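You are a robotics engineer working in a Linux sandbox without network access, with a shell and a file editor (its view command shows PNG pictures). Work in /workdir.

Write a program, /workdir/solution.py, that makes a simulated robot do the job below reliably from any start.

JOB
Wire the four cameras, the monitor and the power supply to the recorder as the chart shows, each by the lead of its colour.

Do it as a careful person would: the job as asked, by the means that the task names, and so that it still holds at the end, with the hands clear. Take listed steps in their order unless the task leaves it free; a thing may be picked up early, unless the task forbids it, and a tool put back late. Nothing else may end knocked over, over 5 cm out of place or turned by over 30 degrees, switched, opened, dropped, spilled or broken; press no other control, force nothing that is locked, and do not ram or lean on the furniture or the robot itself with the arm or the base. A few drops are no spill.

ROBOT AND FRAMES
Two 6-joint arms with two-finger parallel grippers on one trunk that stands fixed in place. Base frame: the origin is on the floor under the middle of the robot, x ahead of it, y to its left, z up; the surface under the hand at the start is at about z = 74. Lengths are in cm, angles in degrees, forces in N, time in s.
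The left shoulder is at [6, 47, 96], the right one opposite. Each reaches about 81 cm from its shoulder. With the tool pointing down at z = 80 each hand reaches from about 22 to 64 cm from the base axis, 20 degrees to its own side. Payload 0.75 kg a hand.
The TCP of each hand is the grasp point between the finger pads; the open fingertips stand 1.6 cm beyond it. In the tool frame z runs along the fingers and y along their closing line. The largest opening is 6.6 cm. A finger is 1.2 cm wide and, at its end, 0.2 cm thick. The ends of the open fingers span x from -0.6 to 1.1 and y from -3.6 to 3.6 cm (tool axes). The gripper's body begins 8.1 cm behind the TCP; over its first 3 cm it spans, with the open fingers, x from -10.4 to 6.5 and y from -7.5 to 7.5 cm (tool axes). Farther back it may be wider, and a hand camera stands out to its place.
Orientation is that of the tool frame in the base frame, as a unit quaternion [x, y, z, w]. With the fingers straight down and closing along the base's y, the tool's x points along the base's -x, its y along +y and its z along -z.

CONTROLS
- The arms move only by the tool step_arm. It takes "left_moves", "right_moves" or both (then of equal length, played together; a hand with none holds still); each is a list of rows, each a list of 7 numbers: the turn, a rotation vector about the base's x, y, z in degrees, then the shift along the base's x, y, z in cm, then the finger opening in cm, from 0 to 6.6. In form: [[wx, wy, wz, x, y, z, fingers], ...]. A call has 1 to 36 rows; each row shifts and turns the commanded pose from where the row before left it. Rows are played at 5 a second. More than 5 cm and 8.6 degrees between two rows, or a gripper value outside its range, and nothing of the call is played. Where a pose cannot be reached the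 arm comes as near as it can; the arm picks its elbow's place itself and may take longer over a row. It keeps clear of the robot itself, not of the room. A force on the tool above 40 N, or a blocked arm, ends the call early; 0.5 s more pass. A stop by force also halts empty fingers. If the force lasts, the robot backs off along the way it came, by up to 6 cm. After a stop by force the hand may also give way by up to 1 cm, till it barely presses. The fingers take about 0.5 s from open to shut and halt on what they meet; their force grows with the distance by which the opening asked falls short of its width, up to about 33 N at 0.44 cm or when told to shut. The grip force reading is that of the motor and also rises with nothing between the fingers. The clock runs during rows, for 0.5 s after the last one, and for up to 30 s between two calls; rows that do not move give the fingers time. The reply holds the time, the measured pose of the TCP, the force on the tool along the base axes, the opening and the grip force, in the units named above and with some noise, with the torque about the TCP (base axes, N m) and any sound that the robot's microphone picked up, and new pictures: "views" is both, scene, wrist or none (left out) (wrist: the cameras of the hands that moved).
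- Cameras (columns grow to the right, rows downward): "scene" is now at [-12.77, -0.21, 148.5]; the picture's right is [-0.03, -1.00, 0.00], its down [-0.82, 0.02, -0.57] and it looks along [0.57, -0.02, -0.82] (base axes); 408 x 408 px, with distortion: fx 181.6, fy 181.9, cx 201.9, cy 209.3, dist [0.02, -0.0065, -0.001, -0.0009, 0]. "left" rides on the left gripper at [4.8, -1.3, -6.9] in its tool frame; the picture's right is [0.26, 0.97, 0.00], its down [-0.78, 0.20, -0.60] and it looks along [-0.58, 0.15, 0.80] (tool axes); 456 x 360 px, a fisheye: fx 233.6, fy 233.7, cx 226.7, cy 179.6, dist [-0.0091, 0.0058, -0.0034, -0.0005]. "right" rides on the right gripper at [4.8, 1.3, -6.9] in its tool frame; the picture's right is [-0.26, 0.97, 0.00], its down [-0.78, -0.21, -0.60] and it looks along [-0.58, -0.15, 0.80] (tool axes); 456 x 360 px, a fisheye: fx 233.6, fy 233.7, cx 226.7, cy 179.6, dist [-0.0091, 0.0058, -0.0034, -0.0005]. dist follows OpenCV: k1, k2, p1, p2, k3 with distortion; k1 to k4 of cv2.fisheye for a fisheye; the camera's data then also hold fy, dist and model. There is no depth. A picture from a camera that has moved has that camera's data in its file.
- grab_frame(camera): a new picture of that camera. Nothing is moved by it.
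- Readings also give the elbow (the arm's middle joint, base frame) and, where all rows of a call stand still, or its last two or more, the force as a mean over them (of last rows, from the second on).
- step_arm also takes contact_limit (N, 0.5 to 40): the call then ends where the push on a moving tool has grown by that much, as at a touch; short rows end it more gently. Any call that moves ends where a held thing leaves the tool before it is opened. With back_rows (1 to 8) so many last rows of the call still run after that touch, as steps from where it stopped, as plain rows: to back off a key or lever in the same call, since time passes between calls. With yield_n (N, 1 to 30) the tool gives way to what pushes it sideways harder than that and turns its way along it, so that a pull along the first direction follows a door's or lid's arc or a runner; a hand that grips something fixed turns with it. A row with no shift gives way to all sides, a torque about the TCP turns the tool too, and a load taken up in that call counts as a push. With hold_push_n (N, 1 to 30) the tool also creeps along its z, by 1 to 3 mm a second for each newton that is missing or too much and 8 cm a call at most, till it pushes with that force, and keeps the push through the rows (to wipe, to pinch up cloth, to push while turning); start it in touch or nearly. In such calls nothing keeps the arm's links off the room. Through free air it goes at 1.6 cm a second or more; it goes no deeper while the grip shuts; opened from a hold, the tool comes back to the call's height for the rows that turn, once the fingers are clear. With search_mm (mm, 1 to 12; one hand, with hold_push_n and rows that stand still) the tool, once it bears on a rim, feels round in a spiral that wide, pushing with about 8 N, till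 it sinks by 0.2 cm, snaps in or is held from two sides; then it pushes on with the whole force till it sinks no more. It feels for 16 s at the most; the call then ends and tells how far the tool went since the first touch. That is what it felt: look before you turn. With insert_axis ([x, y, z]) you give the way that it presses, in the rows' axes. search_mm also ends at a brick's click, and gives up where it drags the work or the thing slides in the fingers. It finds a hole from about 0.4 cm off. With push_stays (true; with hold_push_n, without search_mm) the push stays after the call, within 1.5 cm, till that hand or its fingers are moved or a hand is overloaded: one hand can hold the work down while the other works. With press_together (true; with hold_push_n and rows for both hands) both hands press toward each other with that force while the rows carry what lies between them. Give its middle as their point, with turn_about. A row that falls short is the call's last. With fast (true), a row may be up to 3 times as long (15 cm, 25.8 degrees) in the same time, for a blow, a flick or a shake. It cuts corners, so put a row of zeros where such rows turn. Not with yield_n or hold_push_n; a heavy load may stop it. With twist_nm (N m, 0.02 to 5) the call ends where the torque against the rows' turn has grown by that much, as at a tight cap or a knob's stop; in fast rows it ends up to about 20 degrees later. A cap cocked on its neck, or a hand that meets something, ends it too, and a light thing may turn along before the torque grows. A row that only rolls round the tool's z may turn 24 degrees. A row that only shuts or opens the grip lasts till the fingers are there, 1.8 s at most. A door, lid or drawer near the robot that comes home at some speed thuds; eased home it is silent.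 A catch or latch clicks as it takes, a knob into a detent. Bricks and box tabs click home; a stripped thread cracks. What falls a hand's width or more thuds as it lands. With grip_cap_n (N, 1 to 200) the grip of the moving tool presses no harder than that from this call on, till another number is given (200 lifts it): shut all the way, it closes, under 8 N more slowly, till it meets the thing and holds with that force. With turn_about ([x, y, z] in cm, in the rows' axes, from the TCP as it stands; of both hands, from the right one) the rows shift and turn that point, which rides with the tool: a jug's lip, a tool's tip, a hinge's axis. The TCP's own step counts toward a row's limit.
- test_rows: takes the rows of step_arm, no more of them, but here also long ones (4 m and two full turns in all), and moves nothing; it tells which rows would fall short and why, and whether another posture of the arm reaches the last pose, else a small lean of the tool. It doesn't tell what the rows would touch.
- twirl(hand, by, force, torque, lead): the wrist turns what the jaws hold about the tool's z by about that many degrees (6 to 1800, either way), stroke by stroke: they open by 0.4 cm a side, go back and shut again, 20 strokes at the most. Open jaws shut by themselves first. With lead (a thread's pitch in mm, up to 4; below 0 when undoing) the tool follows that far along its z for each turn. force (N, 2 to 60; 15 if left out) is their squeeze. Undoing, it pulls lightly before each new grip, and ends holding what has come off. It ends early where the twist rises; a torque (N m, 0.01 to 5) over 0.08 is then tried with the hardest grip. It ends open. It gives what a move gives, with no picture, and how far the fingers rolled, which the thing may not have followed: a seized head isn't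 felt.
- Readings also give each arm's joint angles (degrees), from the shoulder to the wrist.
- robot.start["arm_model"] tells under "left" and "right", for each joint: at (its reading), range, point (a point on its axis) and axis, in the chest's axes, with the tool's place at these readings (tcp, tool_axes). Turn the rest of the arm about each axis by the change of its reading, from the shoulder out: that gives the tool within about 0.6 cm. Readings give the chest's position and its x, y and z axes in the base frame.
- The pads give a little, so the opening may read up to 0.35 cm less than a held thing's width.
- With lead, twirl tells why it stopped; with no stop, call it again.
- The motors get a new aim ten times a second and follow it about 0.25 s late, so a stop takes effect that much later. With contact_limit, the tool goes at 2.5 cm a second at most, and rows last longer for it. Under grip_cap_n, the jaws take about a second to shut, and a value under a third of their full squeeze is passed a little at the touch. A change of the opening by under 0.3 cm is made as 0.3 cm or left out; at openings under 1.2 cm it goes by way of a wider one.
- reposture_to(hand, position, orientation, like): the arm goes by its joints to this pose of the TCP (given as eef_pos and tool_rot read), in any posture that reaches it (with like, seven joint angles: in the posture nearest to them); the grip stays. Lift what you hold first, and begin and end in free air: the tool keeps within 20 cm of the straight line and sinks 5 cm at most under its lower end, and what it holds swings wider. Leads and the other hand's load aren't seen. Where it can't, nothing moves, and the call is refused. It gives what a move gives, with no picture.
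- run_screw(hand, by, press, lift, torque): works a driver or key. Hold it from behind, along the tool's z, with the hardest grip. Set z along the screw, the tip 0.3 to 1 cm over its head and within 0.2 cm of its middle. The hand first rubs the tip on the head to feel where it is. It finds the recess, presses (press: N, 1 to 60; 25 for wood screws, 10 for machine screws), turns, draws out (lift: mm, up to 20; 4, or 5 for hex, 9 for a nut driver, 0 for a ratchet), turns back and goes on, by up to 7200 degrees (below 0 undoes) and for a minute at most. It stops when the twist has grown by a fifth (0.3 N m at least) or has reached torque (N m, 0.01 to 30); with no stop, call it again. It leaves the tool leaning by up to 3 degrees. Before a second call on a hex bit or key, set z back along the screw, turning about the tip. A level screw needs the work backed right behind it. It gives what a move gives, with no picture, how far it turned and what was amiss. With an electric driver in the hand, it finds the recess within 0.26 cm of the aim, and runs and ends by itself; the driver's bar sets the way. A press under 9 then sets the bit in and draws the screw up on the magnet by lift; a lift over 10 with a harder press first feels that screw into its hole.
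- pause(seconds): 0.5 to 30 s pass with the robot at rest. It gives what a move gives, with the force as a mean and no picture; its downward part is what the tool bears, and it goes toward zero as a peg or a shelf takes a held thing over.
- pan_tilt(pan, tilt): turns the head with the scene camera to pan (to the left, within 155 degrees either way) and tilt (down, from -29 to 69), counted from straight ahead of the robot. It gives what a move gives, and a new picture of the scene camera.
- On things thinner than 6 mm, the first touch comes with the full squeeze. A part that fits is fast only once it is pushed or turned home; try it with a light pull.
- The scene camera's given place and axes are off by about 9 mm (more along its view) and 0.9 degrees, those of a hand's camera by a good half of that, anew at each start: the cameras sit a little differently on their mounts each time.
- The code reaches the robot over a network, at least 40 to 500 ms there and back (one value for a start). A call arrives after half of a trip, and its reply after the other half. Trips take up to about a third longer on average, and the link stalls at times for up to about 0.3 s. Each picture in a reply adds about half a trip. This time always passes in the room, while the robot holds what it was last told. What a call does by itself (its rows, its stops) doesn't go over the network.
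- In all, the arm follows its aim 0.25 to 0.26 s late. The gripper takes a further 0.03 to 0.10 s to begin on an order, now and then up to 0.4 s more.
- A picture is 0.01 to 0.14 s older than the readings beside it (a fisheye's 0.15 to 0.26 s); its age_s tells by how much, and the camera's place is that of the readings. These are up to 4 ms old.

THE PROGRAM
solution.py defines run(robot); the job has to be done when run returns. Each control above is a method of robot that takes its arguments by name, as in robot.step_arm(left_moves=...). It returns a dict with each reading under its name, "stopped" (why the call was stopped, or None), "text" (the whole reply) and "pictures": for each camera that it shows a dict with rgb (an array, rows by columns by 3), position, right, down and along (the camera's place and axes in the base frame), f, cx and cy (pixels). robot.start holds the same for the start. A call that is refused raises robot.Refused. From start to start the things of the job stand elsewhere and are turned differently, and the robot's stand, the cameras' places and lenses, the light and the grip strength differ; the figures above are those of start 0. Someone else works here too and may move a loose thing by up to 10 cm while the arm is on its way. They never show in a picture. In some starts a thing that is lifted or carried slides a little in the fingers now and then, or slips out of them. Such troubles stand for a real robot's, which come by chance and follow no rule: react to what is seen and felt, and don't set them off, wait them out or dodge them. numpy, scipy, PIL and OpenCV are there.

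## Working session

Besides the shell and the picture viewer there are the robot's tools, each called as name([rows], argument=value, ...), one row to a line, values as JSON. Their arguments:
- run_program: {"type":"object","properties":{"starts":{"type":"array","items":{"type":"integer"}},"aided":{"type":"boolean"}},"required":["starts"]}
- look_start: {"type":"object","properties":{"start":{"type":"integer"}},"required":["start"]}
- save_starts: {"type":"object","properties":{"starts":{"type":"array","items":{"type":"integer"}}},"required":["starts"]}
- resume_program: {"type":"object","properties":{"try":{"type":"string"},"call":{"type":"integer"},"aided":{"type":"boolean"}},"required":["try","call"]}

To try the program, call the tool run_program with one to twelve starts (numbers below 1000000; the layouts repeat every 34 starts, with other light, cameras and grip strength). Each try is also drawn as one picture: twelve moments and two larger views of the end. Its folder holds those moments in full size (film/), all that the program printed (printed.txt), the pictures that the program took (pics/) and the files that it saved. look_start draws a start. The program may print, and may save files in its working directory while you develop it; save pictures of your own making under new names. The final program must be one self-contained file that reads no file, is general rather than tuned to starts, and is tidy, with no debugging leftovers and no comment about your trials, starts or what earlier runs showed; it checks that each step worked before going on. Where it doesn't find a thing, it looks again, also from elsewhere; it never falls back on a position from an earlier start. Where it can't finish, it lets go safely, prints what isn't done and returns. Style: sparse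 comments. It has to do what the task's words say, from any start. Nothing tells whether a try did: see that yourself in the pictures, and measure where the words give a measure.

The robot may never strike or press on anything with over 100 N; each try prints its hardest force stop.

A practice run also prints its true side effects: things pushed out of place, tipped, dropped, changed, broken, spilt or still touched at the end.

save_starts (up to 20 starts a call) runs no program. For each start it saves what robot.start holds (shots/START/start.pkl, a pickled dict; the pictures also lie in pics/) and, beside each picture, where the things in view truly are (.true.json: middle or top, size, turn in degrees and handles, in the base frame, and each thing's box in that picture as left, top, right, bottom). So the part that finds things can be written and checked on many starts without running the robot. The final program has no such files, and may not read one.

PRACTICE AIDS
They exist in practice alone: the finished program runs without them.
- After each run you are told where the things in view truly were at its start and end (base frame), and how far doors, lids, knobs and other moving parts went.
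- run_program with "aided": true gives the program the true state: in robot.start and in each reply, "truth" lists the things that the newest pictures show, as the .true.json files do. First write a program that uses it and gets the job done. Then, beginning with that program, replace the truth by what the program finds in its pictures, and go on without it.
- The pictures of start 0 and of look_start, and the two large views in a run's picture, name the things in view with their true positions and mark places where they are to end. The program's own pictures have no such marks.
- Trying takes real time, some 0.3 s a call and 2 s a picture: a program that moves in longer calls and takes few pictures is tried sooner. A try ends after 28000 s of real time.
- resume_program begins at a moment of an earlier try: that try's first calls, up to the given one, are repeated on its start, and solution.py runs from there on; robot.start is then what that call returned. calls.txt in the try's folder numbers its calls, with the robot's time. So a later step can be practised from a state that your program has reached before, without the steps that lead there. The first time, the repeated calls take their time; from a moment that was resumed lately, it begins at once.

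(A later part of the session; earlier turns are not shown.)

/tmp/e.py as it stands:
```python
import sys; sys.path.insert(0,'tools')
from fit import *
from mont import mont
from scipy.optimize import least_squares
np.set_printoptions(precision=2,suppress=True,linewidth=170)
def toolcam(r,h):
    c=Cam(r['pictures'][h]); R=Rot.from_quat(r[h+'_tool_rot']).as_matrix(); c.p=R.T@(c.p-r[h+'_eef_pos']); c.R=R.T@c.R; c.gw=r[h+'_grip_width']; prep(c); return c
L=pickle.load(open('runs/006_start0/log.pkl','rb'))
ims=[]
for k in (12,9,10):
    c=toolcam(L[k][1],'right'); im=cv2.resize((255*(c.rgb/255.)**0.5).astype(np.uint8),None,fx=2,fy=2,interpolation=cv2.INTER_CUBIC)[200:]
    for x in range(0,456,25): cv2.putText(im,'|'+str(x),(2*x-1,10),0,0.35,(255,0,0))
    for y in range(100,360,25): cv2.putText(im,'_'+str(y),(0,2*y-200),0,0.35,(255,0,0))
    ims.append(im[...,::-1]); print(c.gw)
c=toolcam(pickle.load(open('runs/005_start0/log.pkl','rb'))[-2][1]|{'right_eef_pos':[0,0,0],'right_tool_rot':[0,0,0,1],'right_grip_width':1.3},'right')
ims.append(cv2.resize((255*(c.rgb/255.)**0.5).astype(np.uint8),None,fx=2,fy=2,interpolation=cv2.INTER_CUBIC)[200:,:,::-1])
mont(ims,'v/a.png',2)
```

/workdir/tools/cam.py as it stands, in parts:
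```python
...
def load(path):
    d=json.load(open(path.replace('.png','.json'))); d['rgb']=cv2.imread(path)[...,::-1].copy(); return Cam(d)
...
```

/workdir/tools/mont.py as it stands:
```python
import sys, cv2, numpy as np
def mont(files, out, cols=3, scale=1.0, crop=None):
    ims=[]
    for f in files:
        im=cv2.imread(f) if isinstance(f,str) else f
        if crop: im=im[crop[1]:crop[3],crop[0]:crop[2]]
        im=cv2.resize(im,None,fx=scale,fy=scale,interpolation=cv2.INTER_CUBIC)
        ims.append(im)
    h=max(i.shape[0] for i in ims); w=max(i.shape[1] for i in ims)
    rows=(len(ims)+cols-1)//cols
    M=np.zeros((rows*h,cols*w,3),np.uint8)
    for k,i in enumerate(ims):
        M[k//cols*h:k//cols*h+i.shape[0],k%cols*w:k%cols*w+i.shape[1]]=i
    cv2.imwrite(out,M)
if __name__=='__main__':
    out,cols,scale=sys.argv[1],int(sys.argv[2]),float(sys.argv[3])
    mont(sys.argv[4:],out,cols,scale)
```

```bash
cd /workdir; cat /tmp/d.py; echo ------; cat /tmp/g.py; echo ------; cat /tmp/h.py; echo -----; cat solution.py | tail -60
```

```text
import sys; sys.path.insert(0,'tools')
from fit import *
from mont import mont
import fit
np.set_printoptions(precision=2,suppress=True,linewidth=170)
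ROW={0:(50.2,-7),4:(50.2,-7),7:(45.5,-1),31:(50.5,7)}
ROW2={0:(50.2,-7.8),4:(50.2,-7),7:(44.4,-2),31:(50.2,12.3)}
out=pickle.load(open('/tmp/poses.pkl','rb'))
V=[]
for st in (0,4,7,31):
  L=pickle.load(open(f'runs/006_start{st}/log.pkl','rb'))
  for h in ('left','right'):
    for k in (2,3,4,5,6,7,8,9,12,13):
        x,H,n=out[st,h,k]
        if n<70 or (st==31 and x[1]>-4): continue
        r=L[k][1]; c=Cam(r['pictures'][h]); prep(c); V.append([c,np.array(r[h+'_eef_pos']),np.r_[ROW[st],74],x.copy(),x.copy(),(st,h,k)])
def F(v,E,x):
    c,tcp,o=v[:3]; R=rv(x[3:]); Rc=R@c.R; pc=tcp+x[:3]+R@(c.p-tcp); return tf(E,Rc.T,Rc.T@(o-pc))
q=dict(PAR); keys=[k for k in q if k not in('Sw','cb','cW','top')]
def model(q):
    s0=fit.seg
    return row_model(q)
import types
_seg=fit.seg; cache={}
def seg(a,b,n,step=0.25,trim=0.12):
    a,b=np.array(a,float),np.array(b,float); L=np.linalg.norm(b-a); i=cache['i']; cache['i']+=1
    k=cache.setdefault(i,max(1,int(round((L-2*trim)/step))+1))
    s=(trim+(L-2*trim)*np.linspace(0,1,k))/L if k>1 else np.array([.5])
    return np.c_[a+s[:,None]*(b-a),np.tile((b-a)/L,(k,1)),np.tile(n,(k,1))]
fit.seg=seg
def model(q): cache['i']=0; return row_model(q)
for it,r in enumerate((6,6,5,5,4,4,3,3,2,2,2,1.5,1.5,1.5,1.5)):
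    E=model(q); dE=[]
    for k in keys: q2=dict(q); q2[k]+=1e-3; dE.append(model(q2))
    K=len(keys); A=np.diag([1/(5 if k[0]=='c' else .3)**2 for k in keys]); b=np.array([(q[k]-PAR[k]) for k in keys])*np.diag(A); back=[]; tot=[]
    for k,val in (('p1',5.4),('p4',-5.4)): A[keys.index(k),keys.index(k)]+=1e6; b[keys.index(k)]+=1e6*(q[k]-val)
    for v in V:
        c=v[0]; x=v[3]; Q=F(v,E,x); m,n,ok=measure(c,Q,r); ok&=Q[:,2]>0
        if it<2: ok[-64-80:-80]=ok[-64-80:-80]
        res=lambda E,x:((c.pix(F(v,E,x)[:,:3])-m)*n).sum(1)
        e=res(E,x); Jx=np.stack([(res(E,x+d)-e)/1e-3 for d in np.eye(6)*1e-3],1); Jq=np.stack([(res(E2,x)-e)/1e-3 for E2 in dE],1)
        w=ok/(1+(e/(.25*r))**2)/.25
        Hx=Jx.T@(Jx*w[:,None])+np.diag([1,1,1,.2,.2,.2]); B=Jx.T@(Jq*w[:,None]); g=Jx.T@(w*e); Hi=np.linalg.inv(Hx)
        A+=Jq.T@(Jq*w[:,None])-B.T@Hi@B; b+=Jq.T@(w*e)-B.T@Hi@g; back.append((Hi,B,g)); tot+=list(e[ok&(abs(e)<1)]); v[4]=(Hx,ok&(abs(e)<1))
    dq=-np.linalg.solve(A,b)
    for k,d in zip(keys,dq): q[k]+=d
    for v,(Hi,B,g) in zip(V,back): v[3]=v[3]-Hi@(g+B@dq)
    print(it,len(tot),np.std(tot).round(3),{k:round(float(q[k]),2) for k in keys if k[0]=='c'})
print({k:round(float(q[k]),3) for k in keys})
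for v in V: print(v[5],v[3],v[4][1].sum(),np.sqrt(np.diag(np.linalg.inv(v[4][0]))))
pickle.dump((q,{v[5]:(v[3],v[4][0]) for v in V}),open('/tmp/poses2.pkl','wb'))
E=model(q)
mont([draw(v[0],F(v,E,v[3]),v[4][1],1.3)[...,::-1] for v in V[3::9]][:6],'v/a.png',3)
------
exec(open('/tmp/e.py').read().split("L=pickle")[0])
import json
rng=np.random.default_rng(0)
def S(a,b,n,k,lo=.06,hi=.94):
    a,b=np.array(a,float),np.array(b,float); s=np.linspace(lo,hi,k)
    return np.c_[a+s[:,None]*(b-a),np.tile((b-a)/np.linalg.norm(b-a),(k,1)),np.tile(n,(k,1))]
Q0=dict(ax=.5,ay=.03,az=1.6,bx=-.48,fx=-2.3,fy=.5,t=.15,ox=1.2,oy=1.76,mid=0.,tw=0.)
def fingers(q,g):
    A=(q['ax'],q['ay'],q['az']); B=(q['bx'],q['ay'],q['az'])
    E=np.vstack([S(B,(q['fx'],q['fy'],-4),(-1,-1,0),24,.03,.8),S(A,B,(0,0,1),5,.2,.8),S((q['ax'],q['ay']+q['t'],q['az']),(q['ox'],q['oy'],-2),(0,1,0),20,.05,.95)])
    E[:,1]+=g/2
    return np.vstack([E,E*np.tile([1,-1,1],3)])+np.r_[0,q['mid'],np.zeros(7)]
G={}
for i in range(38):
    d=pickle.load(open(f'shots/{i}/start.pkl','rb'))
    for h in ('left','right'): G[i,h]=[toolcam(d,h)]
for st in (0,4,7,31):
  L=pickle.load(open(f'runs/006_start{st}/log.pkl','rb'))
  for h in ('left','right'): G[st,h]+=[toolcam(L[k][1],h) for k in (4,8,9,10,12,13)]
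def F(c,q,x):
    R=rv(x[3:])@c.R; return tf(fingers(q,c.gw),R.T,-R.T@(c.p+x[:3]))
sd=np.array([.3,.3,.3,.4,.4,.4]); q=dict(Q0); X={}
for key,cs in G.items():
    c=cs[-2] if len(cs)>1 else cs[0]
    X[key],sc=coarse(c,lambda x:F(c,q,x),np.zeros(6),sd*1.3,rng,3000)
keys=[k for k in q if k not in('tw','mid')]
for it,r in enumerate((4,4,3,3,2,2,1.5,1.5,1.5)):
    A=np.diag([1/.3**2]*len(keys)); b=np.array([(q[k]-Q0[k]) for k in keys])*np.diag(A); back={}; tot=[]
    for key,cs in G.items():
        x=X[key]; Hx=np.diag(1/sd**2); g=x/sd**2; B=0; cnt=0
        for c in cs:
            m,n,ok=measure(c,F(c,q,x),r)
            if c.gw<3: ok[slice(0,29) if key[1]=='right' else slice(49,78)]=False
            res=lambda q,x:((c.pix(F(c,q,x)[:,:3])-m)*n).sum(1)
            e=res(q,x); Jx=np.stack([(res(q,x+d)-e)/1e-3 for d in np.eye(6)*1e-3],1); Jq=np.stack([(res({**q,k:q[k]+1e-3},x)-e)/1e-3 for k in keys],1)
            w=ok/(1+(e/(.25*r))**2)/1
            Hx=Hx+Jx.T@(Jx*w[:,None]); B=B+Jx.T@(Jq*w[:,None]); g=g+Jx.T@(w*e); A+=Jq.T@(Jq*w[:,None]); b+=Jq.T@(w*e); tot+=list(e[ok&(abs(e)<1)]); c.good=ok&(abs(e)<1); cnt+=c.good.sum()
        Hi=np.linalg.inv(Hx); A-=B.T@Hi@B; b-=B.T@Hi@g; back[key]=(Hi,B,g,cnt)
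    dq=-np.linalg.solve(A,b)
    for k,d in zip(keys,dq): q[k]+=d
    for key,(Hi,B,g,cnt) in back.items(): X[key]=X[key]-Hi@(g+B@dq)
    print(it,len(tot),np.std(tot).round(3),{k:round(float(q[k]),3) for k in keys})
for h in('left','right'):
    Y=np.array([X[i,h] for i in range(38)]); print(h,Y.mean(0),Y.std(0),abs(Y).max(0),sorted(back[i,h][3] for i in range(38))[:10])
for st in (0,4,7,31):
  for h in('left','right'): print(st,h,X[st,h],np.sqrt(np.diag(back[st,h][0])))
pickle.dump((q,X),open('/tmp/mounts.pkl','wb'))
mont([draw(c,F(c,q,X[k]),c.good,1.6)[...,::-1] for k,c in [((7,'right'),G[7,'right'][4]),((7,'left'),G[7,'left'][3]),((12,'left'),G[12,'left'][0]),((4,'right'),G[4,'right'][5])]],'v/a.png',2)
------
import sys; sys.path.insert(0,'tools')
from fit import *
np.set_printoptions(precision=2,suppress=True,linewidth=190)
ROW={0:(50.2,-7),4:(50.2,-7),7:(45.5,-1),31:(50.5,7)}
TRUE={0:(50,-6.5),4:(50,-6.5),7:(45,-1.5),31:(50,13.5)}
q,P=pickle.load(open('/tmp/poses2.pkl','rb')); _,M=pickle.load(open('/tmp/mounts.pkl','rb'))
def fk(am,ang):
    R=np.eye(3); p=np.zeros(3); ax=[]; pt=[]
    for a0,a,P_,A in zip(am['at'],ang,am['point'],am['axis']):
        A=np.array(A); P_=np.array(P_)
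        if not A.any(): continue
        ax.append(R@A); pt.append(R@P_+p); r=rv(A/np.linalg.norm(A)*(a-a0)); p=p+R@(P_-r@P_); R=R@r
    t=R@am['tcp']+p
    return t+[0,0,96],R@np.array(am['tool_axes']).T,np.array([np.r_[np.cross(a,t-b)*np.pi/180,a] for a,b in zip(ax,pt)]).T
D=[]
for (st,h,k),(x,H) in P.items():
    if (st,h,k)==(7,'right',9): continue
    L=pickle.load(open(f'runs/006_start{st}/log.pkl','rb')); r=L[k][1]; c=Cam(r['pictures'][h]); tcp=np.array(r[h+'_eef_pos']); Rt=Rot.from_quat(r[h+'_tool_rot']).as_matrix()
    R=rv(x[3:]); Rc=R@c.R; pc=tcp+x[:3]+R@(c.p-tcp)-np.r_[ROW[st],0]+np.r_[TRUE[st],0]
    m=M[st,h]; Rm=rv(m[3:])@Rt.T@c.R; pm=Rt.T@(c.p-tcp)+m[:3]
    Rtt=Rc@Rm.T; tt=pc-Rtt@pm
    e=np.r_[tt-tcp,Rot.from_matrix(Rtt@Rt.T).as_rotvec(degrees=True)]
    ang=r[h+'_joint angles']; t,R2,J=fk(L[0][1]['arm_model'][h],ang)
    dq=np.linalg.solve(J,e)
    D.append((st,h,k,e,dq,np.delete(ang,2),J))
    if st!=31: print(st,h[0],'%2d'%k,e,'dq',dq,'q',np.delete(ang,2).round(),'fk',np.linalg.norm(t-tcp).round(2))
pickle.dump(D,open('/tmp/dq.pkl','wb'))
-----
import numpy as np, cv2, pickle
from scipy.spatial.transform import Rotation as Rot

DOWN = Rot.from_quat([0, 1, 0, 0])
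def down(yaw=0, pitch=0, roll=0):
    return Rot.from_euler('z', yaw, degrees=True) * Rot.from_euler('y', -pitch, degrees=True) * Rot.from_euler('x', roll, degrees=True) * DOWN

LOG = []
class Bot:
    def __init__(s, robot):
        s.r = robot; s.last = robot.start
        s.grip = {h: min(6.6, robot.start[h + '_grip_width']) for h in ('left', 'right')}
    def pos(s, h): return np.array(s.last[h + '_eef_pos'])
    def rot(s, h): return Rot.from_quat(s.last[h + '_tool_rot'])
    def note(s, rep, tag=''):
        if 'left_eef_pos' in rep or 'right_eef_pos' in rep:
            d = dict(s.last); d.update(rep); s.last = d
        LOG.append((tag, {k: v for k, v in rep.items()}))
        return rep
    def rows(s, h, rows, tag='', **kw):
        kw.setdefault('views', 'none')
        rep = s.r.step_arm(**{h + '_moves': [[float(x) for x in r] for r in rows]}, **kw)
        s.grip[h] = rows[-1][6]
        return s.note(rep, tag)
    def rel(s, h, d=(0, 0, 0), w=(0, 0, 0), g=None, step=3.0, still=0, **kw):
        d = np.array(d, float); w = np.array(w, float)
        g = s.grip[h] if g is None else g
        n = int(max(1, np.ceil(np.linalg.norm(d) / step), np.ceil(np.linalg.norm(w) / 8)))
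        return s.rows(h, [[*(w / n), *(d / n), g]] * n + [[0] * 6 + [g]] * still, **kw)
    def go(s, h, p, R=None, g=None, **kw):
        w = np.zeros(3) if R is None else (R * s.rot(h).inv()).as_rotvec(degrees=True)
        rep = s.rel(h, np.array(p) - s.pos(h), w, g, **kw)
        e = np.zeros(3) if R is None else (s.rot(h) * R.inv()).as_rotvec(degrees=True)
        print('go', h, np.round(p, 2), 'err', np.round(s.pos(h) - p, 2), np.round(e, 2), 'F', rep[h + '_wrist_force'], rep['stopped'], 't', rep['t'])
        return rep
    def pic(s, cam, tag=''):
        return s.note(s.r.grab_frame(camera=cam), tag)
def dump():
    pickle.dump(LOG, open('log.pkl', 'wb'))
def both(b, pl, Rl, pr, Rr, g=6.6, views='wrist'):
    M = {}
    for h, p, R in (('left', pl, Rl), ('right', pr, Rr)):
        M[h] = np.r_[(R * b.rot(h).inv()).as_rotvec(degrees=True), np.array(p) - b.pos(h)]
    n = int(max(1, *[np.ceil(max(np.linalg.norm(m[:3]) / 8, np.linalg.norm(m[3:]) / 4)) for m in M.values()]))
    rows = {h + '_moves': [[float(x) for x in m / n] + [g]] * n + [[0.] * 6 + [g]] * 3 for h, m in M.items()}
    rep = b.note(b.r.step_arm(views=views, **rows))
    print(rep['t'], rep['stopped'], np.round(b.pos('left') - pl, 1), np.round(b.pos('right') - pr, 1))
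def run(robot):
    b = Bot(robot)
    b.note(robot.start)
    try:
        both(b, [22, 42, 102], down(), [22, -42, 102], down(), views='both')
        for (x, yl, yr, z, yaw, pitch, g) in [(36, 34, -34, 86, 0, 35, 6.6), (38, 24, -26, 82, 0, 35, 6.6), (39, 14, -16, 80, 0, 45, 6.6),
                                   (39, 24, -4, 82, 0, 20, 6.6), (39, 2, -30, 82, 0, 20, 6.6), (36, 22, -22, 82, 30, 25, 6.6), (36, 22, -22, 82, -30, 25, 6.6),
                                   (30, 22, -22, 86, 0, 0, 4.0), (36, 22, -22, 82, 90, 20, 2.0), (28, 26, -26, 84, 70, 20, 0.0), (28, 22, -22, 90, 0, 10, 6.6), (36, 26, -26, 84, -70, 20, 6.6)]:
            both(b, [x, yl, z], down(yaw, pitch), [x, yr, z], down(-yaw, pitch), g)
    finally:
        dump()
```

```bash
cd /workdir; cp /tmp/d.py tools/ba_row.py; cp /tmp/g.py tools/ba_fingers.py; cp /tmp/h.py tools/ba_joints.py; cp /tmp/e.py tools/ba_e.py; cp /tmp/poses2.pkl /tmp/mounts.pkl /tmp/dq.pkl tools/; python3 /tmp/h.py; python3 -c "
import pickle
q,_=pickle.load(open('/tmp/poses2.pkl','rb')); print({k:round(float(v),3) for k,v in q.items()})
q,_=pickle.load(open('/tmp/mounts.pkl','rb')); print({k:round(float(v),3) for k,v in q.items()})"; cat /tmp/e.py | head -30
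```

```text
0 l  3 [-0.02  1.13 -0.34  0.46  2.42  0.75] dq [-2.02 -0.46  0.38  4.88 -1.21 -5.72] q [ 48.  16. 131. -72.  26. 112.] fk 0.03
0 l  4 [-0.    1.25 -1.34  2.18 -1.33  2.72] dq [ 0.4   2.39  0.26 -1.41  3.28  3.4 ] q [ 60.  32. 113. -79.  39. 126.] fk 0.03
0 l  5 [-0.02  0.53 -0.15 -1.4   2.19 -0.06] dq [-1.97 -0.34  0.29  5.68 -0.77 -6.37] q [ 42.  18. 120. -27.  30.  64.] fk 0.02
0 l  6 [-0.01  0.5  -0.19 -1.31  3.94 -1.67] dq [-1.85 -0.9   1.11  5.45 -1.2  -5.89] q [ 60.  43.  73. -21.  55.  71.] fk 0.01
0 l  8 [ 0.45  0.65  0.09 -1.18  1.    0.13] dq [-2.32 -0.35  0.2   8.32 -0.54 -9.42] q [ 42.  13. 129. -14.  16.  25.] fk 0.02
0 l  9 [-0.23 -0.14  0.04 -3.4   2.32 -0.85] dq [-1.89 -0.65  0.78  5.08 -1.1  -5.9 ] q [ 46.  10. 119.  -1.  52.  47.] fk 0.09
0 l 12 [-0.33 -0.18  0.   -2.47  3.13 -1.04] dq [-1.9  -0.38  0.11  5.28 -0.49 -5.84] q [ 53.   0. 123.  -8.  52.  57.] fk 0.03
0 l 13 [ 0.73  0.21  0.39 -2.88 -0.34  0.01] dq [-2.38 -0.02 -0.08  5.48  0.27 -6.61] q [ 27.   9. 127.  28.  34. -65.] fk 0.04
0 r  2 [-1.44  1.49 -0.07  2.64  0.96  2.4 ] dq [ 2.21 -1.55  1.54  1.9  -2.37 -0.43] q [ 34.  -3. 146. -70.  20.  98.] fk 0.02
0 r  3 [-1.81  1.39 -0.29  2.35  2.15  2.1 ] dq [ 2.08 -0.99  1.33  2.01 -2.75 -0.37] q [ 46.  14. 134. -76.  25. 114.] fk 0.02
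0 r  4 [-2.09  1.16 -1.54  1.48 -1.06  2.32] dq [ 3.36  1.85  2.19 -6.86 -0.05  9.67] q [ 59.  30. 118. -83.  38. 130.] fk 0.05
0 r  5 [-0.8   1.41  0.18  3.15 -0.8   1.68] dq [ 1.14 -0.81  1.34  0.18 -3.73  0.65] q [ 59.  41.  78. -22.  53.  72.] fk 0.04
0 r  6 [-0.86  1.39 -0.05  2.25 -4.    0.87] dq [ 2.97 -1.22  3.55 -7.56 -5.65  9.97] q [ 33.  13. 127. -24.  25.  54.] fk 0.03
0 r  7 [-0.94  1.52 -0.2   3.06  0.16  1.82] dq [ 1.58 -0.56  0.86  0.88 -3.07  0.45] q [ 53.  20. 116. -37.  46. 109.] fk 0.04
0 r  8 [-0.71  1.34  0.55  3.08 -1.71  1.17] dq [ 1.74 -1.14  1.54 -1.41 -3.71  2.63] q [ 42.  14. 128. -19.  15.  30.] fk 0.05
0 r  9 [-0.17  1.16  0.01  2.56 -2.46  0.51] dq [ 1.55 -0.82  1.15 -0.07 -3.86  1.15] q [ 46.  10. 119.  -1.  52.  47.] fk 0.03
0 r 12 [-0.31  1.35  0.19  2.95 -1.76  0.77] dq [ 1.66 -0.66  0.59  0.07 -3.24  1.23] q [ 53.   1. 122.  -8.  52.  57.] fk 0.05
0 r 13 [ 0.18  0.1   0.15  0.35 -3.81 -0.88] dq [ 0.98 -1.5   2.27  0.41 -4.91 -0.08] q [ 27.   9. 127.  28.  34. -66.] fk 0.04
4 l  2 [ 0.06 -0.17 -0.14  0.76  0.73 -2.44] dq [-0.61  0.24 -0.32  1.94 -1.15 -4.77] q [ 35.  -4. 146. -67.  21.  95.] fk 0.04
4 l  3 [-0.31  0.16 -0.35  0.5  -0.48 -3.33] dq [-0.22 -0.14  1.82 -5.69 -1.79  2.6 ] q [ 48.  16. 130. -72.  26. 112.] fk 0.04
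4 l  4 [-0.72 -0.16 -1.75  1.72 -7.1  -1.29] dq [  3.44   4.36   2.01 -14.31   5.07  15.4 ] q [ 60.  31. 114. -78.  39. 126.] fk 0.05
4 l  5 [ 0.03 -0.16 -0.08  0.35  0.36 -2.34] dq [-0.16  0.19 -0.23  1.12 -0.28 -3.44] q [ 42.  18. 120. -28.  30.  65.] fk 0.04
4 l  6 [-0.25 -0.18 -0.44  0.52 -1.72 -2.17] dq [ 0.83 -0.04  1.44 -2.33 -1.86  0.31] q [ 60.  42.  73. -21.  55.  71.] fk 0.05
4 l  7 [-0.03 -0.24 -0.06  0.57  1.01 -2.05] dq [-0.    0.24 -0.5   0.9   0.07 -3.01] q [ 52.  22. 115. -36.  47. 107.] fk 0.05
4 l  8 [ 0.1  -0.11 -0.01  0.35 -0.15 -2.27] dq [-0.33  0.17 -0.29  2.6  -0.08 -5.04] q [ 42.  14. 128. -14.  15.  24.] fk 0.02
4 l  9 [ 0.08 -0.13 -0.11 -0.28  0.01 -2.24] dq [-0.05  0.24 -0.08  0.22 -0.4  -2.42] q [ 46.  10. 118.  -1.  52.  47.] fk 0.04
4 l 12 [ 0.1  -0.27 -0.04  0.13  0.19 -2.08] dq [-0.    0.48 -0.53  0.31  0.   -2.28] q [ 53.   1. 123.  -8.  52.  57.] fk 0.03
4 l 13 [ 0.2   0.01 -0.07  0.13 -0.57 -1.97] dq [-0.24  0.41 -0.42  0.15  0.22 -2.39] q [ 27.   9. 126.  28.  34. -65.] fk 0.03
4 r  2 [-0.18  1.5   0.04 -0.92 -2.74  3.14] dq [  3.82   0.84   0.59 -10.83   1.09  10.63] q [ 35.  -4. 147. -71.  20.  99.] fk 0.02
4 r  3 [-0.56  1.79 -0.74 -0.64 -5.58  3.02] dq [  4.95   2.87   1.42 -19.46   2.85  20.65] q [ 46.  14. 134. -76.  25. 115.] fk 0.06
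4 r  4 [-0.6   1.96 -0.62  0.16 -5.67  3.84] dq [  3.47   3.04   0.26 -11.9    2.93  11.31] q [ 58.  30. 117. -83.  37. 130.] fk 0.08
4 r  5 [-0.    1.02  0.03 -1.07 -3.36  1.62] dq [ 1.78  1.14 -1.35 -4.34  0.09  2.34] q [ 59.  40.  79. -22.  53.  71.] fk 0.05
4 r  6 [-0.43  1.32 -0.66 -2.41 -6.13  1.52] dq [  5.4    0.92   2.57 -19.55  -3.74  21.22] q [ 34.  13. 128. -25.  25.  55.] fk 0.05
4 r  7 [ 0.4   1.23  0.23 -0.98 -2.91  2.82] dq [ 2.    0.95 -1.06 -4.29  0.2   2.44] q [ 52.  20. 116. -37.  46. 109.] fk 0.06
4 r  8 [-0.61  1.18 -1.14 -1.12 -5.8   2.63] dq [  4.47   1.85   2.35 -27.67  -5.78  27.21] q [ 42.  14. 129. -18.  15.  30.] fk 0.06
4 r 12 [ 0.6   0.74  0.06 -1.88 -3.19  1.59] dq [ 2.2   1.35 -1.45 -4.72  0.02  3.25] q [ 52.   1. 123.  -8.  52.  57.] fk 0.02
4 r 13 [-0.2   0.37 -0.38 -2.36 -0.71  2.52] dq [ 1.81  0.71 -0.75 -4.15 -0.16  2.35] q [ 27.   9. 126.  29.  34. -66.] fk 0.04
7 l  2 [ 1.07  1.16 -0.1   1.13  0.53  3.74] dq [-1.95  1.54 -1.88  3.14  2.   -2.25] q [ 34.  -4. 146. -70.  20.  98.] fk 0.05
7 l  3 [ 1.2   1.2  -0.04  1.18 -0.23  3.53] dq [-1.78  0.9  -1.37  2.08  2.06 -1.27] q [ 48.  16. 130. -71.  26. 111.] fk 0.04
7 l  4 [ 1.21  1.14 -0.24  0.4  -4.41  3.6 ] dq [-0.27  2.    0.01 -5.49  4.4   7.59] q [ 60.  31. 114. -79.  39. 127.] fk 0.02
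7 l  5 [ 0.54  1.06 -0.35  1.55  2.18  2.99] dq [-1.59  1.21 -1.88  2.78  3.28 -1.8 ] q [ 41.  19. 119. -28.  30.  65.] fk 0.03
7 l  6 [ 0.62  1.12 -0.42  1.72  2.09  2.71] dq [-1.38  1.03 -1.62  1.7   3.19 -0.47] q [ 60.  43.  73. -21.  56.  70.] fk 0.02
7 l  7 [ 0.63  1.14 -0.11  1.71  1.09  3.15] dq [-1.68  0.92 -1.37  1.44  2.68 -0.71] q [ 52.  22. 115. -36.  47. 108.] fk 0.04
7 l  8 [ 0.48  0.9  -0.49  1.37  2.92  2.52] dq [-1.72  1.12 -1.74  4.82  3.58 -3.76] q [ 41.  13. 129. -12.  15.  23.] fk 0.04
7 l  9 [-0.46  1.34 -0.23  0.77  1.05  0.23] dq [-1.1  -1.02  2.06  0.3   0.21 -1.06] q [ 47.  10. 119.  -2.  52.  48.] fk 0.06
7 l 12 [ 0.45  0.76 -0.27  2.14  2.31  2.63] dq [-1.7   1.59 -1.62  0.94  3.17  0.04] q [ 53.   0. 123.  -8.  52.  57.] fk 0.02
7 l 13 [ 0.17  0.2  -0.21 -0.27  3.78  1.3 ] dq [-1.42  1.64 -2.13  0.57  3.99  0.85] q [ 27.   9. 126.  28.  34. -65.] fk 0.04
7 r  2 [ 0.25 -0.59 -0.4   0.73 -1.41 -2.08] dq [-0.58  0.9   1.05 -8.5  -0.18 10.24] q [ 35.  -4. 146. -70.  21.  99.] fk 0.04
7 r  3 [ 0.51 -0.45 -0.01  0.23  0.07 -2.39] dq [-0.82  0.38 -0.72  1.59  0.68 -0.17] q [ 46.  14. 134. -76.  24. 115.] fk 0.03
7 r  4 [ 0.57 -0.42  0.    0.88 -0.2  -2.05] dq [-0.81  0.25 -0.39  0.21  0.34  1.25] q [ 58.  30. 117. -84.  37. 130.] fk 0.05
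7 r  5 [ 0.34 -0.45 -0.19 -0.27  0.92 -2.35] dq [-0.67  0.57 -0.91  0.85  1.41  0.87] q [ 59.  41.  78. -22.  53.  71.] fk 0.07
7 r  7 [ 0.35 -0.47 -0.05 -0.41  0.11 -2.41] dq [-0.72  0.54 -0.76  0.47  1.27  0.92] q [ 52.  20. 116. -37.  46. 109.] fk 0.05
7 r  8 [-0.11 -0.69 -0.9   0.5  -2.78 -1.1 ] dq [  0.37   0.51   3.14 -14.77  -4.98  15.55] q [ 43.  14. 129. -20.  15.  31.] fk 0.05
7 r 12 [ 0.35 -0.29 -0.11 -0.9   1.07 -2.53] dq [-0.89  1.   -1.13  0.41  1.65  1.22] q [ 53.   1. 123.  -8.  52.  58.] fk 0.01
7 r 13 [ 0.07 -0.11 -0.12  0.14  2.56 -1.68] dq [-0.76  0.92 -1.24  0.15  2.35  1.71] q [ 27.   9. 126.  28.  34. -65.] fk 0.07
{'pM': 32.468, 'pA': 23.985, 'pB': 16.494, 'pv': 9.402, 'p1': 5.4, 'p2': 1.801, 'p3': -1.798, 'p4': -5.4, 'pw': -9.407, 'pC': -16.504, 'pD': -24.024, 'pS': -32.528, 'z': 3.606, 'rw': 1.331, 'rh': 0.938, 'hw': 1.536, 'hh': 0.594, 'r': 0.31, 'lo': 0.985, 'hi': 6.045, 'W': 23.051, 'Mw': 6.411, 'Sw': 6.6, 'cx': 32.298, 'cz': 15.825, 'ct': 19.907, 'cp': 3.6, 'cw': 16.319, 'ch': 2.422, 'cy': -0.794, 'tw': 38.789, 'tf': -27.881, 'rd': 16.706, 'top': 6.2, 'ctop': 6.269, 'cb': -6.0, 'cW': 20.0}
{'ax': 0.882, 'ay': -0.019, 'az': 1.531, 'bx': -0.088, 'fx': -2.061, 'fy': 0.52, 't': 0.221, 'ox': 1.61, 'oy': 1.671, 'mid': 0.0, 'tw': 0.0}
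import sys; sys.path.insert(0,'tools')
from fit import *
from mont import mont
from scipy.optimize import least_squares
np.set_printoptions(precision=2,suppress=True,linewidth=170)
def toolcam(r,h):
    c=Cam(r['pictures'][h]); R=Rot.from_quat(r[h+'_tool_rot']).as_matrix(); c.p=R.T@(c.p-r[h+'_eef_pos']); c.R=R.T@c.R; c.gw=r[h+'_grip_width']; prep(c); return c
L=pickle.load(open('runs/006_start0/log.pkl','rb'))
ims=[]
for k in (12,9,10):
    c=toolcam(L[k][1],'right'); im=cv2.resize((255*(c.rgb/255.)**0.5).astype(np.uint8),None,fx=2,fy=2,interpolation=cv2.INTER_CUBIC)[200:]
    for x in range(0,456,25): cv2.putText(im,'|'+str(x),(2*x-1,10),0,0.35,(255,0,0))
    for y in range(100,360,25): cv2.putText(im,'_'+str(y),(0,2*y-200),0,0.35,(255,0,0))
    ims.append(im[...,::-1]); print(c.gw)
c=toolcam(pickle.load(open('runs/005_start0/log.pkl','rb'))[-2][1]|{'right_eef_pos':[0,0,0],'right_tool_rot':[0,0,0,1],'right_grip_width':1.3},'right')
ims.append(cv2.resize((255*(c.rgb/255.)**0.5).astype(np.uint8),None,fx=2,fy=2,interpolation=cv2.INTER_CUBIC)[200:,:,::-1])
mont(ims,'v/a.png',2)
```

View /workdir/start0/pics/000_scene.png

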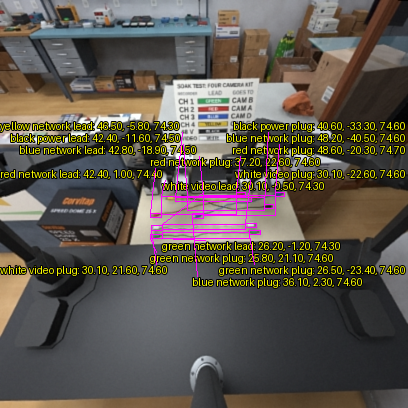

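```bash
cd /workdir; ls runs/004_start0 runs/004_start0/pics runs/005_start0/pics | tr '\n' ' '; cat tools/mont.py; python3 tools/mont.py v/a.png 3 1 $(ls runs/004_start0/pics/*.png | tail -9)
```

```text
runs/004_start0: calls.txt film film.png log.pkl pics printed.txt solution.py  runs/004_start0/pics: 000_left.json 000_left.png 000_right.json 000_right.png 000_scene.json 000_scene.png 003_scene.json 003_scene.png 006_right.json 006_right.png 010_right.json 010_right.png 013_right.json 013_right.png 017_right.json 017_right.png 020_right.json 020_right.png 024_right.json 024_right.png 027_right.json 027_right.png 029_right.json 029_right.png 034_left.json 034_left.png 038_left.json 038_left.png 041_left.json 041_left.png 045_left.json 045_left.png 048_left.json 048_left.png  runs/005_start0/pics: 000_left.json 000_left.png 000_right.json 000_right.png 000_scene.json 000_scene.png 005_right.json 005_right.png 007_right.json 007_right.png 011_right.json 011_right.png 013_right.json 013_right.png 015_right.json 015_right.png 020_right.json 020_right.png 022_right.json 022_right.png 025_right.json 025_right.png 026_scene.json 026_scene.png import sys, cv2, numpy as np
def mont(files, out, cols=3, scale=1.0, crop=None):
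    ims=[]
    for f in files:
        im=cv2.imread(f) if isinstance(f,str) else f
        if crop: im=im[crop[1]:crop[3],crop[0]:crop[2]]
        im=cv2.resize(im,None,fx=scale,fy=scale,interpolation=cv2.INTER_CUBIC)
        ims.append(im)
    h=max(i.shape[0] for i in ims); w=max(i.shape[1] for i in ims)
    rows=(len(ims)+cols-1)//cols
    M=np.zeros((rows*h,cols*w,3),np.uint8)
    for k,i in enumerate(ims):
        M[k//cols*h:k//cols*h+i.shape[0],k%cols*w:k%cols*w+i.shape[1]]=i
    cv2.imwrite(out,M)
if __name__=='__main__':
    out,cols,scale=sys.argv[1],int(sys.argv[2]),float(sys.argv[3])
    mont(sys.argv[4:],out,cols,scale)
```

View /workdir/v/a.png

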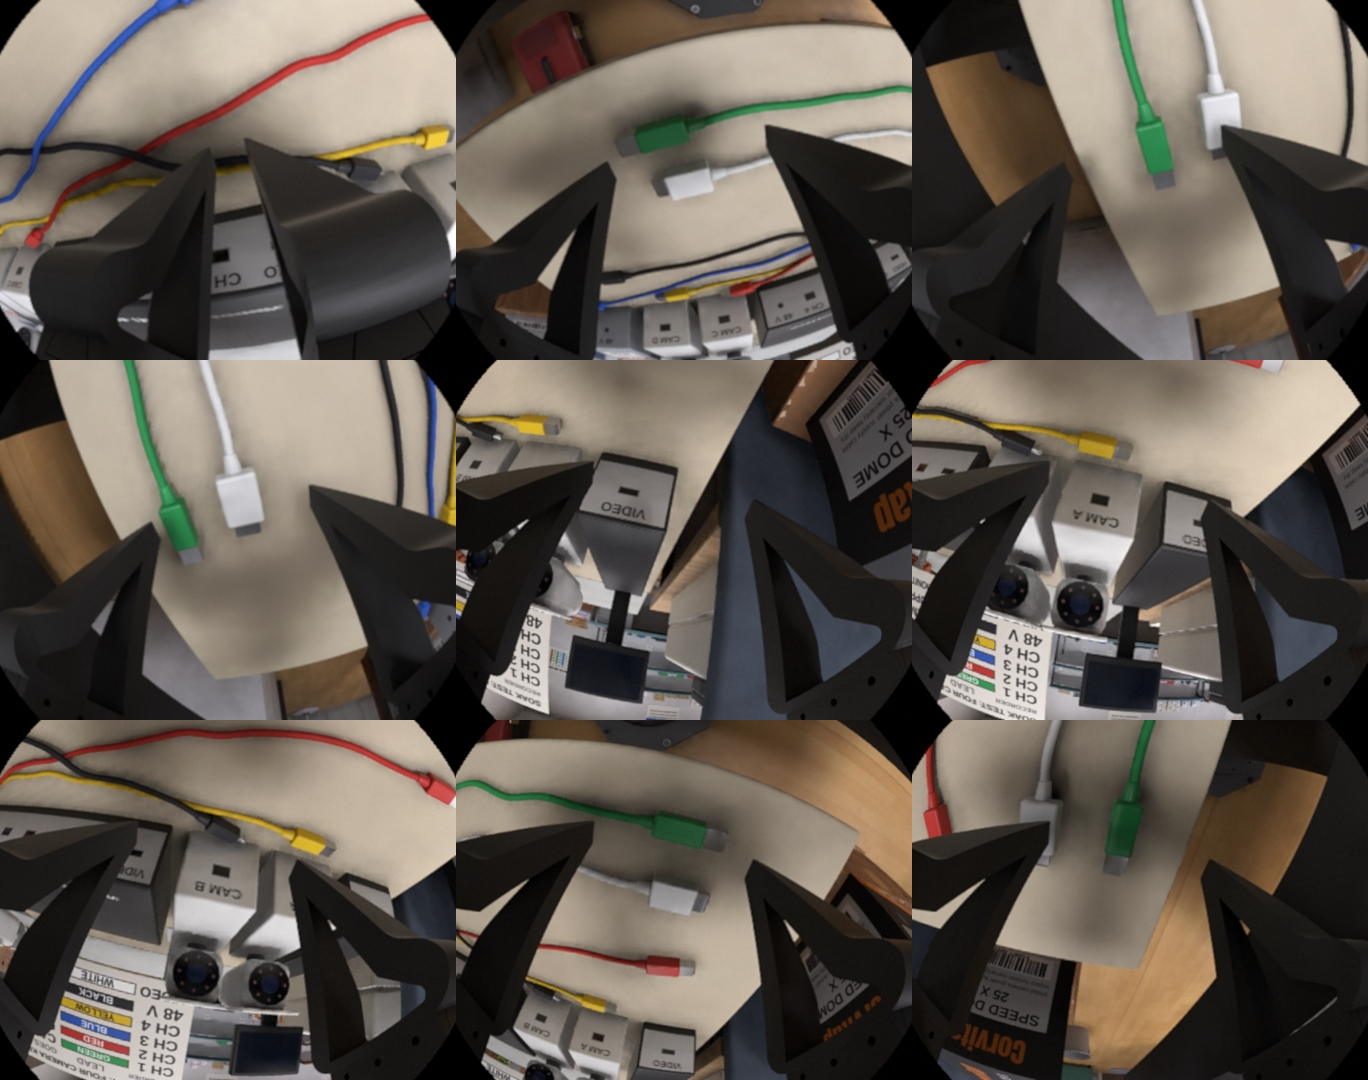

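```bash
cd /workdir; python3 -c "
import sys; sys.path.insert(0,'tools')
from mont import mont
mont(['runs/005_start0/pics/%03d_right.png'%k for k in (7,11,13,15,22,25)],'v/a.png',3,2.2,(130,60,330,290))"
```

```text
(no output)
```

View /workdir/v/a.png

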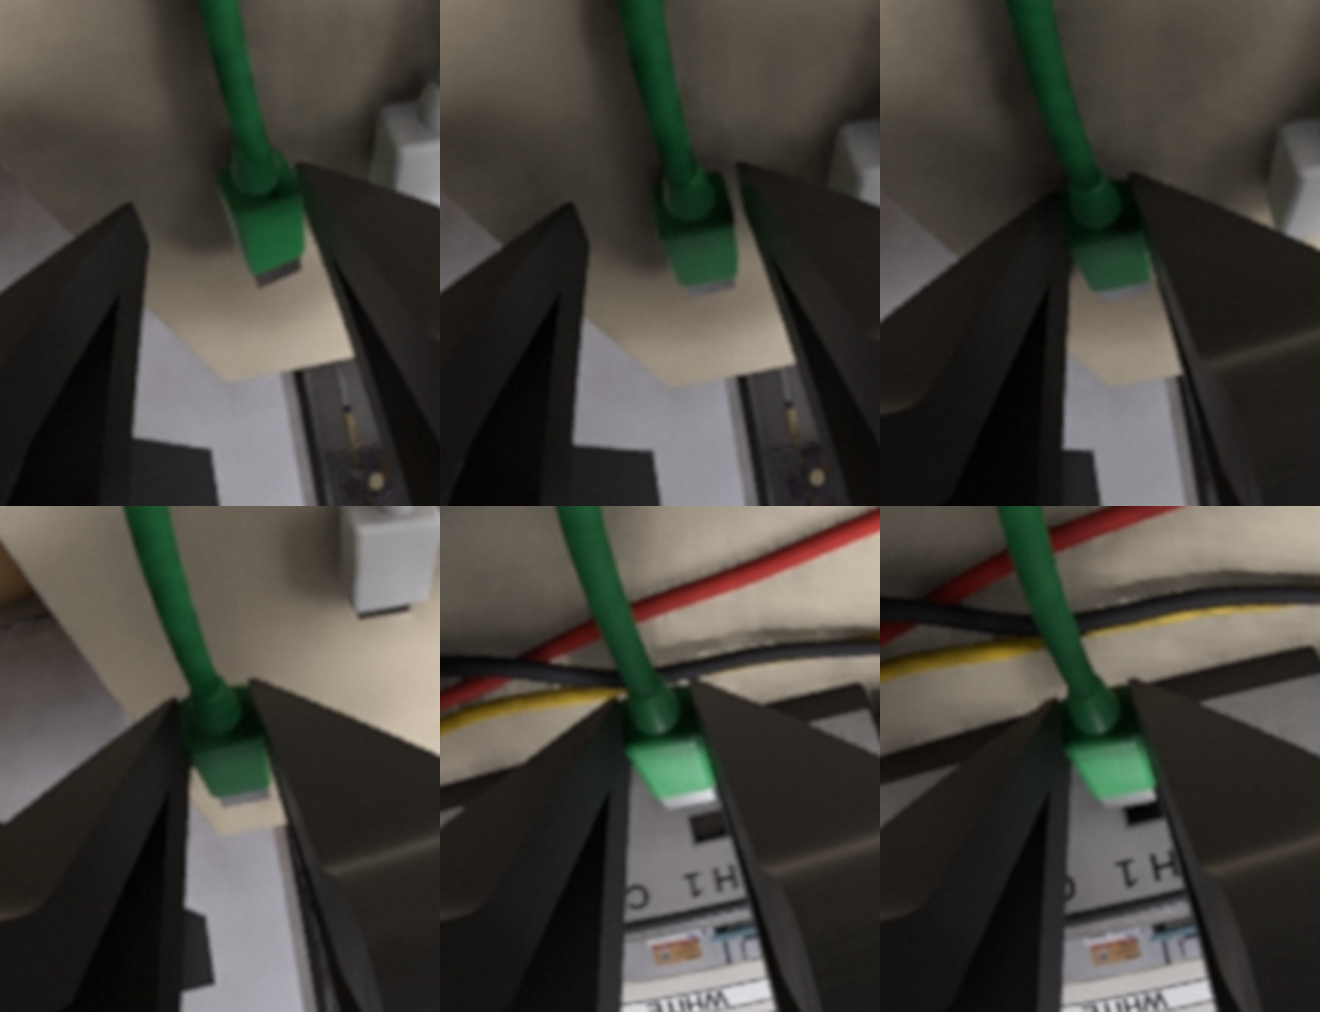

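```bash
cd /workdir; python3 -c "
import pickle,numpy as np
d=pickle.load(open('shots/0/start.pkl','rb')); print([k for k in d]); 
for h in ('left','right'):
  for k,v in d['arm_model'][h].items(): print(h,k,v)
print({k:v for k,v in d['pictures']['left'].items() if k!='rgb'})
print(d['truth'][:3] if 'truth' in d else None)
for i in range(0,38,5):
  d=pickle.load(open(f'shots/{i}/start.pkl','rb')); print(d['chest position'],d['chest axes'],d['head pan, tilt'])
import json; print(json.load(open('shots/0/pics/000_scene.true.json'))if 0 else '')
"; ls shots/0 shots/0/pics; python3 tools/mont.py v/a.png 6 1 $(for i in $(seq 0 17); do echo shots/$i/pics/*scene.png; done) ; python3 -c "
import sys; sys.path.insert(0,'tools')
from mont import mont; import glob
mont([glob.glob(f'shots/{i}/pics/*left.png')[0] for i in range(0,24)],'v/a.png',6,0.55)"
```

```text
['stopped', 'text', 't', 'left_eef_pos', 'left_tool_rot', 'left_wrist_force', 'left_torque', 'left_grip_width', 'left_grip_force', 'left_joint angles', 'left_elbow', 'right_eef_pos', 'right_tool_rot', 'right_wrist_force', 'right_torque', 'right_grip_width', 'right_grip_force', 'right_joint angles', 'right_elbow', 'chest position', 'chest axes', 'head pan, tilt', 'pictures', 'arm_model']
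left at [50.94, 11.2, 0.0, 84.29, 0.13, 85.44, 50.74]
left range [[-175.0, 175.0], [-104.0, 70.0], [0.0, 0.0], [2.0, 178.0], [-175.0, 175.0], [-105.0, 126.0], [-175.0, 175.0]]
left point [[6.0, 47.0, -4.8], [6.0, 47.0, 0.0], [6.0, 47.0, 0.0], [13.35, 37.94, 28.27], [25.9, 22.48, 26.36], [32.17, 14.75, 25.4], [32.04, 14.87, 14.93]]
left axis [[0.0, 0.0, -1.0], [0.7765, 0.6301, 0.0], [0.0, 0.0, 0.0], [0.7765, 0.6301, 0.0], [-0.6272, 0.773, 0.0957], [0.7764, 0.6303, -0.0023], [0.012, -0.0112, 0.9999]]
left slides [False, False, False, False, False, False, False]
left tcp [31.94, 14.98, 5.43]
left tool_axes [[-0.9999, 0.0025, 0.0112], [0.0027, 0.9999, 0.0112], [-0.0112, 0.0112, -0.9999]]
right at [51.12, 11.86, 0.0, 82.2, 0.07, 86.67, 50.76]
right range [[-175.0, 175.0], [-104.0, 70.0], [0.0, 0.0], [2.0, 178.0], [-175.0, 175.0], [-105.0, 126.0], [-175.0, 175.0]]
right point [[6.0, -47.0, -4.81], [6.0, -47.0, 0.0], [6.0, -47.0, 0.0], [13.53, -37.66, 28.13], [26.05, -22.13, 26.72], [32.31, -14.37, 26.01], [32.22, -14.46, 15.53]]
right axis [[0.0, 0.0, 1.0], [-0.7785, 0.6277, 0.0], [0.0, 0.0, 0.0], [-0.7785, 0.6277, 0.0], [0.6261, 0.7765, -0.0709], [-0.7784, 0.6278, 0.0013], [-0.009, -0.0091, -0.9999]]
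right slides [False, False, False, False, False, False, False]
right tcp [32.14, -14.55, 6.03]
right tool_axes [[-1.0, -0.0054, 0.0083], [-0.0055, 0.9999, -0.0091], [-0.0082, -0.0091, -0.9999]]
{'position': array([ 27.16,  13.61, 108.39]), 'right': array([-0.2549,  0.9669,  0.0145]), 'down': array([0.7833, 0.1977, 0.5894]), 'along': array([ 0.567 ,  0.1616, -0.8077]), 'f': 233.6, 'cx': 226.7, 'cy': 179.6, 'fy': 233.7, 'dist': array([-0.0091,  0.0058, -0.0034, -0.0005]), 'model': 'fisheye', 'age_s': 0.191}
None
[-0.01, 0.01, 95.99] [[1.0, 0.0, 0.0], [0.0, 1.0, 0.0], [0.0, 0.0, 1.0]] [-1.5, 55.1]
[0.0, 0.01, 96.0] [[1.0, 0.0, 0.0], [0.0, 1.0, 0.0], [0.0, 0.0, 1.0]] [-6.5, 43.6]
[-0.02, 0.0, 96.0] [[1.0, 0.0, 0.0], [0.0, 1.0, 0.0], [0.0, 0.0, 1.0]] [7.1, 57.0]
[-0.01, 0.0, 96.0] [[1.0, 0.0, 0.0], [0.0, 1.0, 0.0], [0.0, 0.0, 1.0]] [-8.3, 46.0]
[0.01, -0.03, 95.99] [[1.0, 0.0, 0.0], [0.0, 1.0, 0.0], [0.0, 0.0, 1.0]] [5.7, 60.9]
[0.0, -0.0, 96.01] [[1.0, -0.0004, 0.0], [0.0004, 1.0, 0.0], [0.0, 0.0, 1.0]] [-3.1, 43.3]
[-0.0, 0.0, 95.99] [[1.0, 0.0, 0.0], [0.0, 1.0, 0.0], [0.0, 0.0, 1.0]] [10.1, 59.7]
[0.03, -0.0, 95.99] [[1.0, -0.0004, 0.0], [0.0004, 1.0, 0.0], [0.0, 0.0, 1.0]] [-7.7, 46.7]

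shots/0:
pics
start.pkl

shots/0/pics:
000_left.json
000_left.png
000_left.true.json
000_right.json
000_right.png
000_right.true.json
000_scene.json
000_scene.png
000_scene.true.json
```

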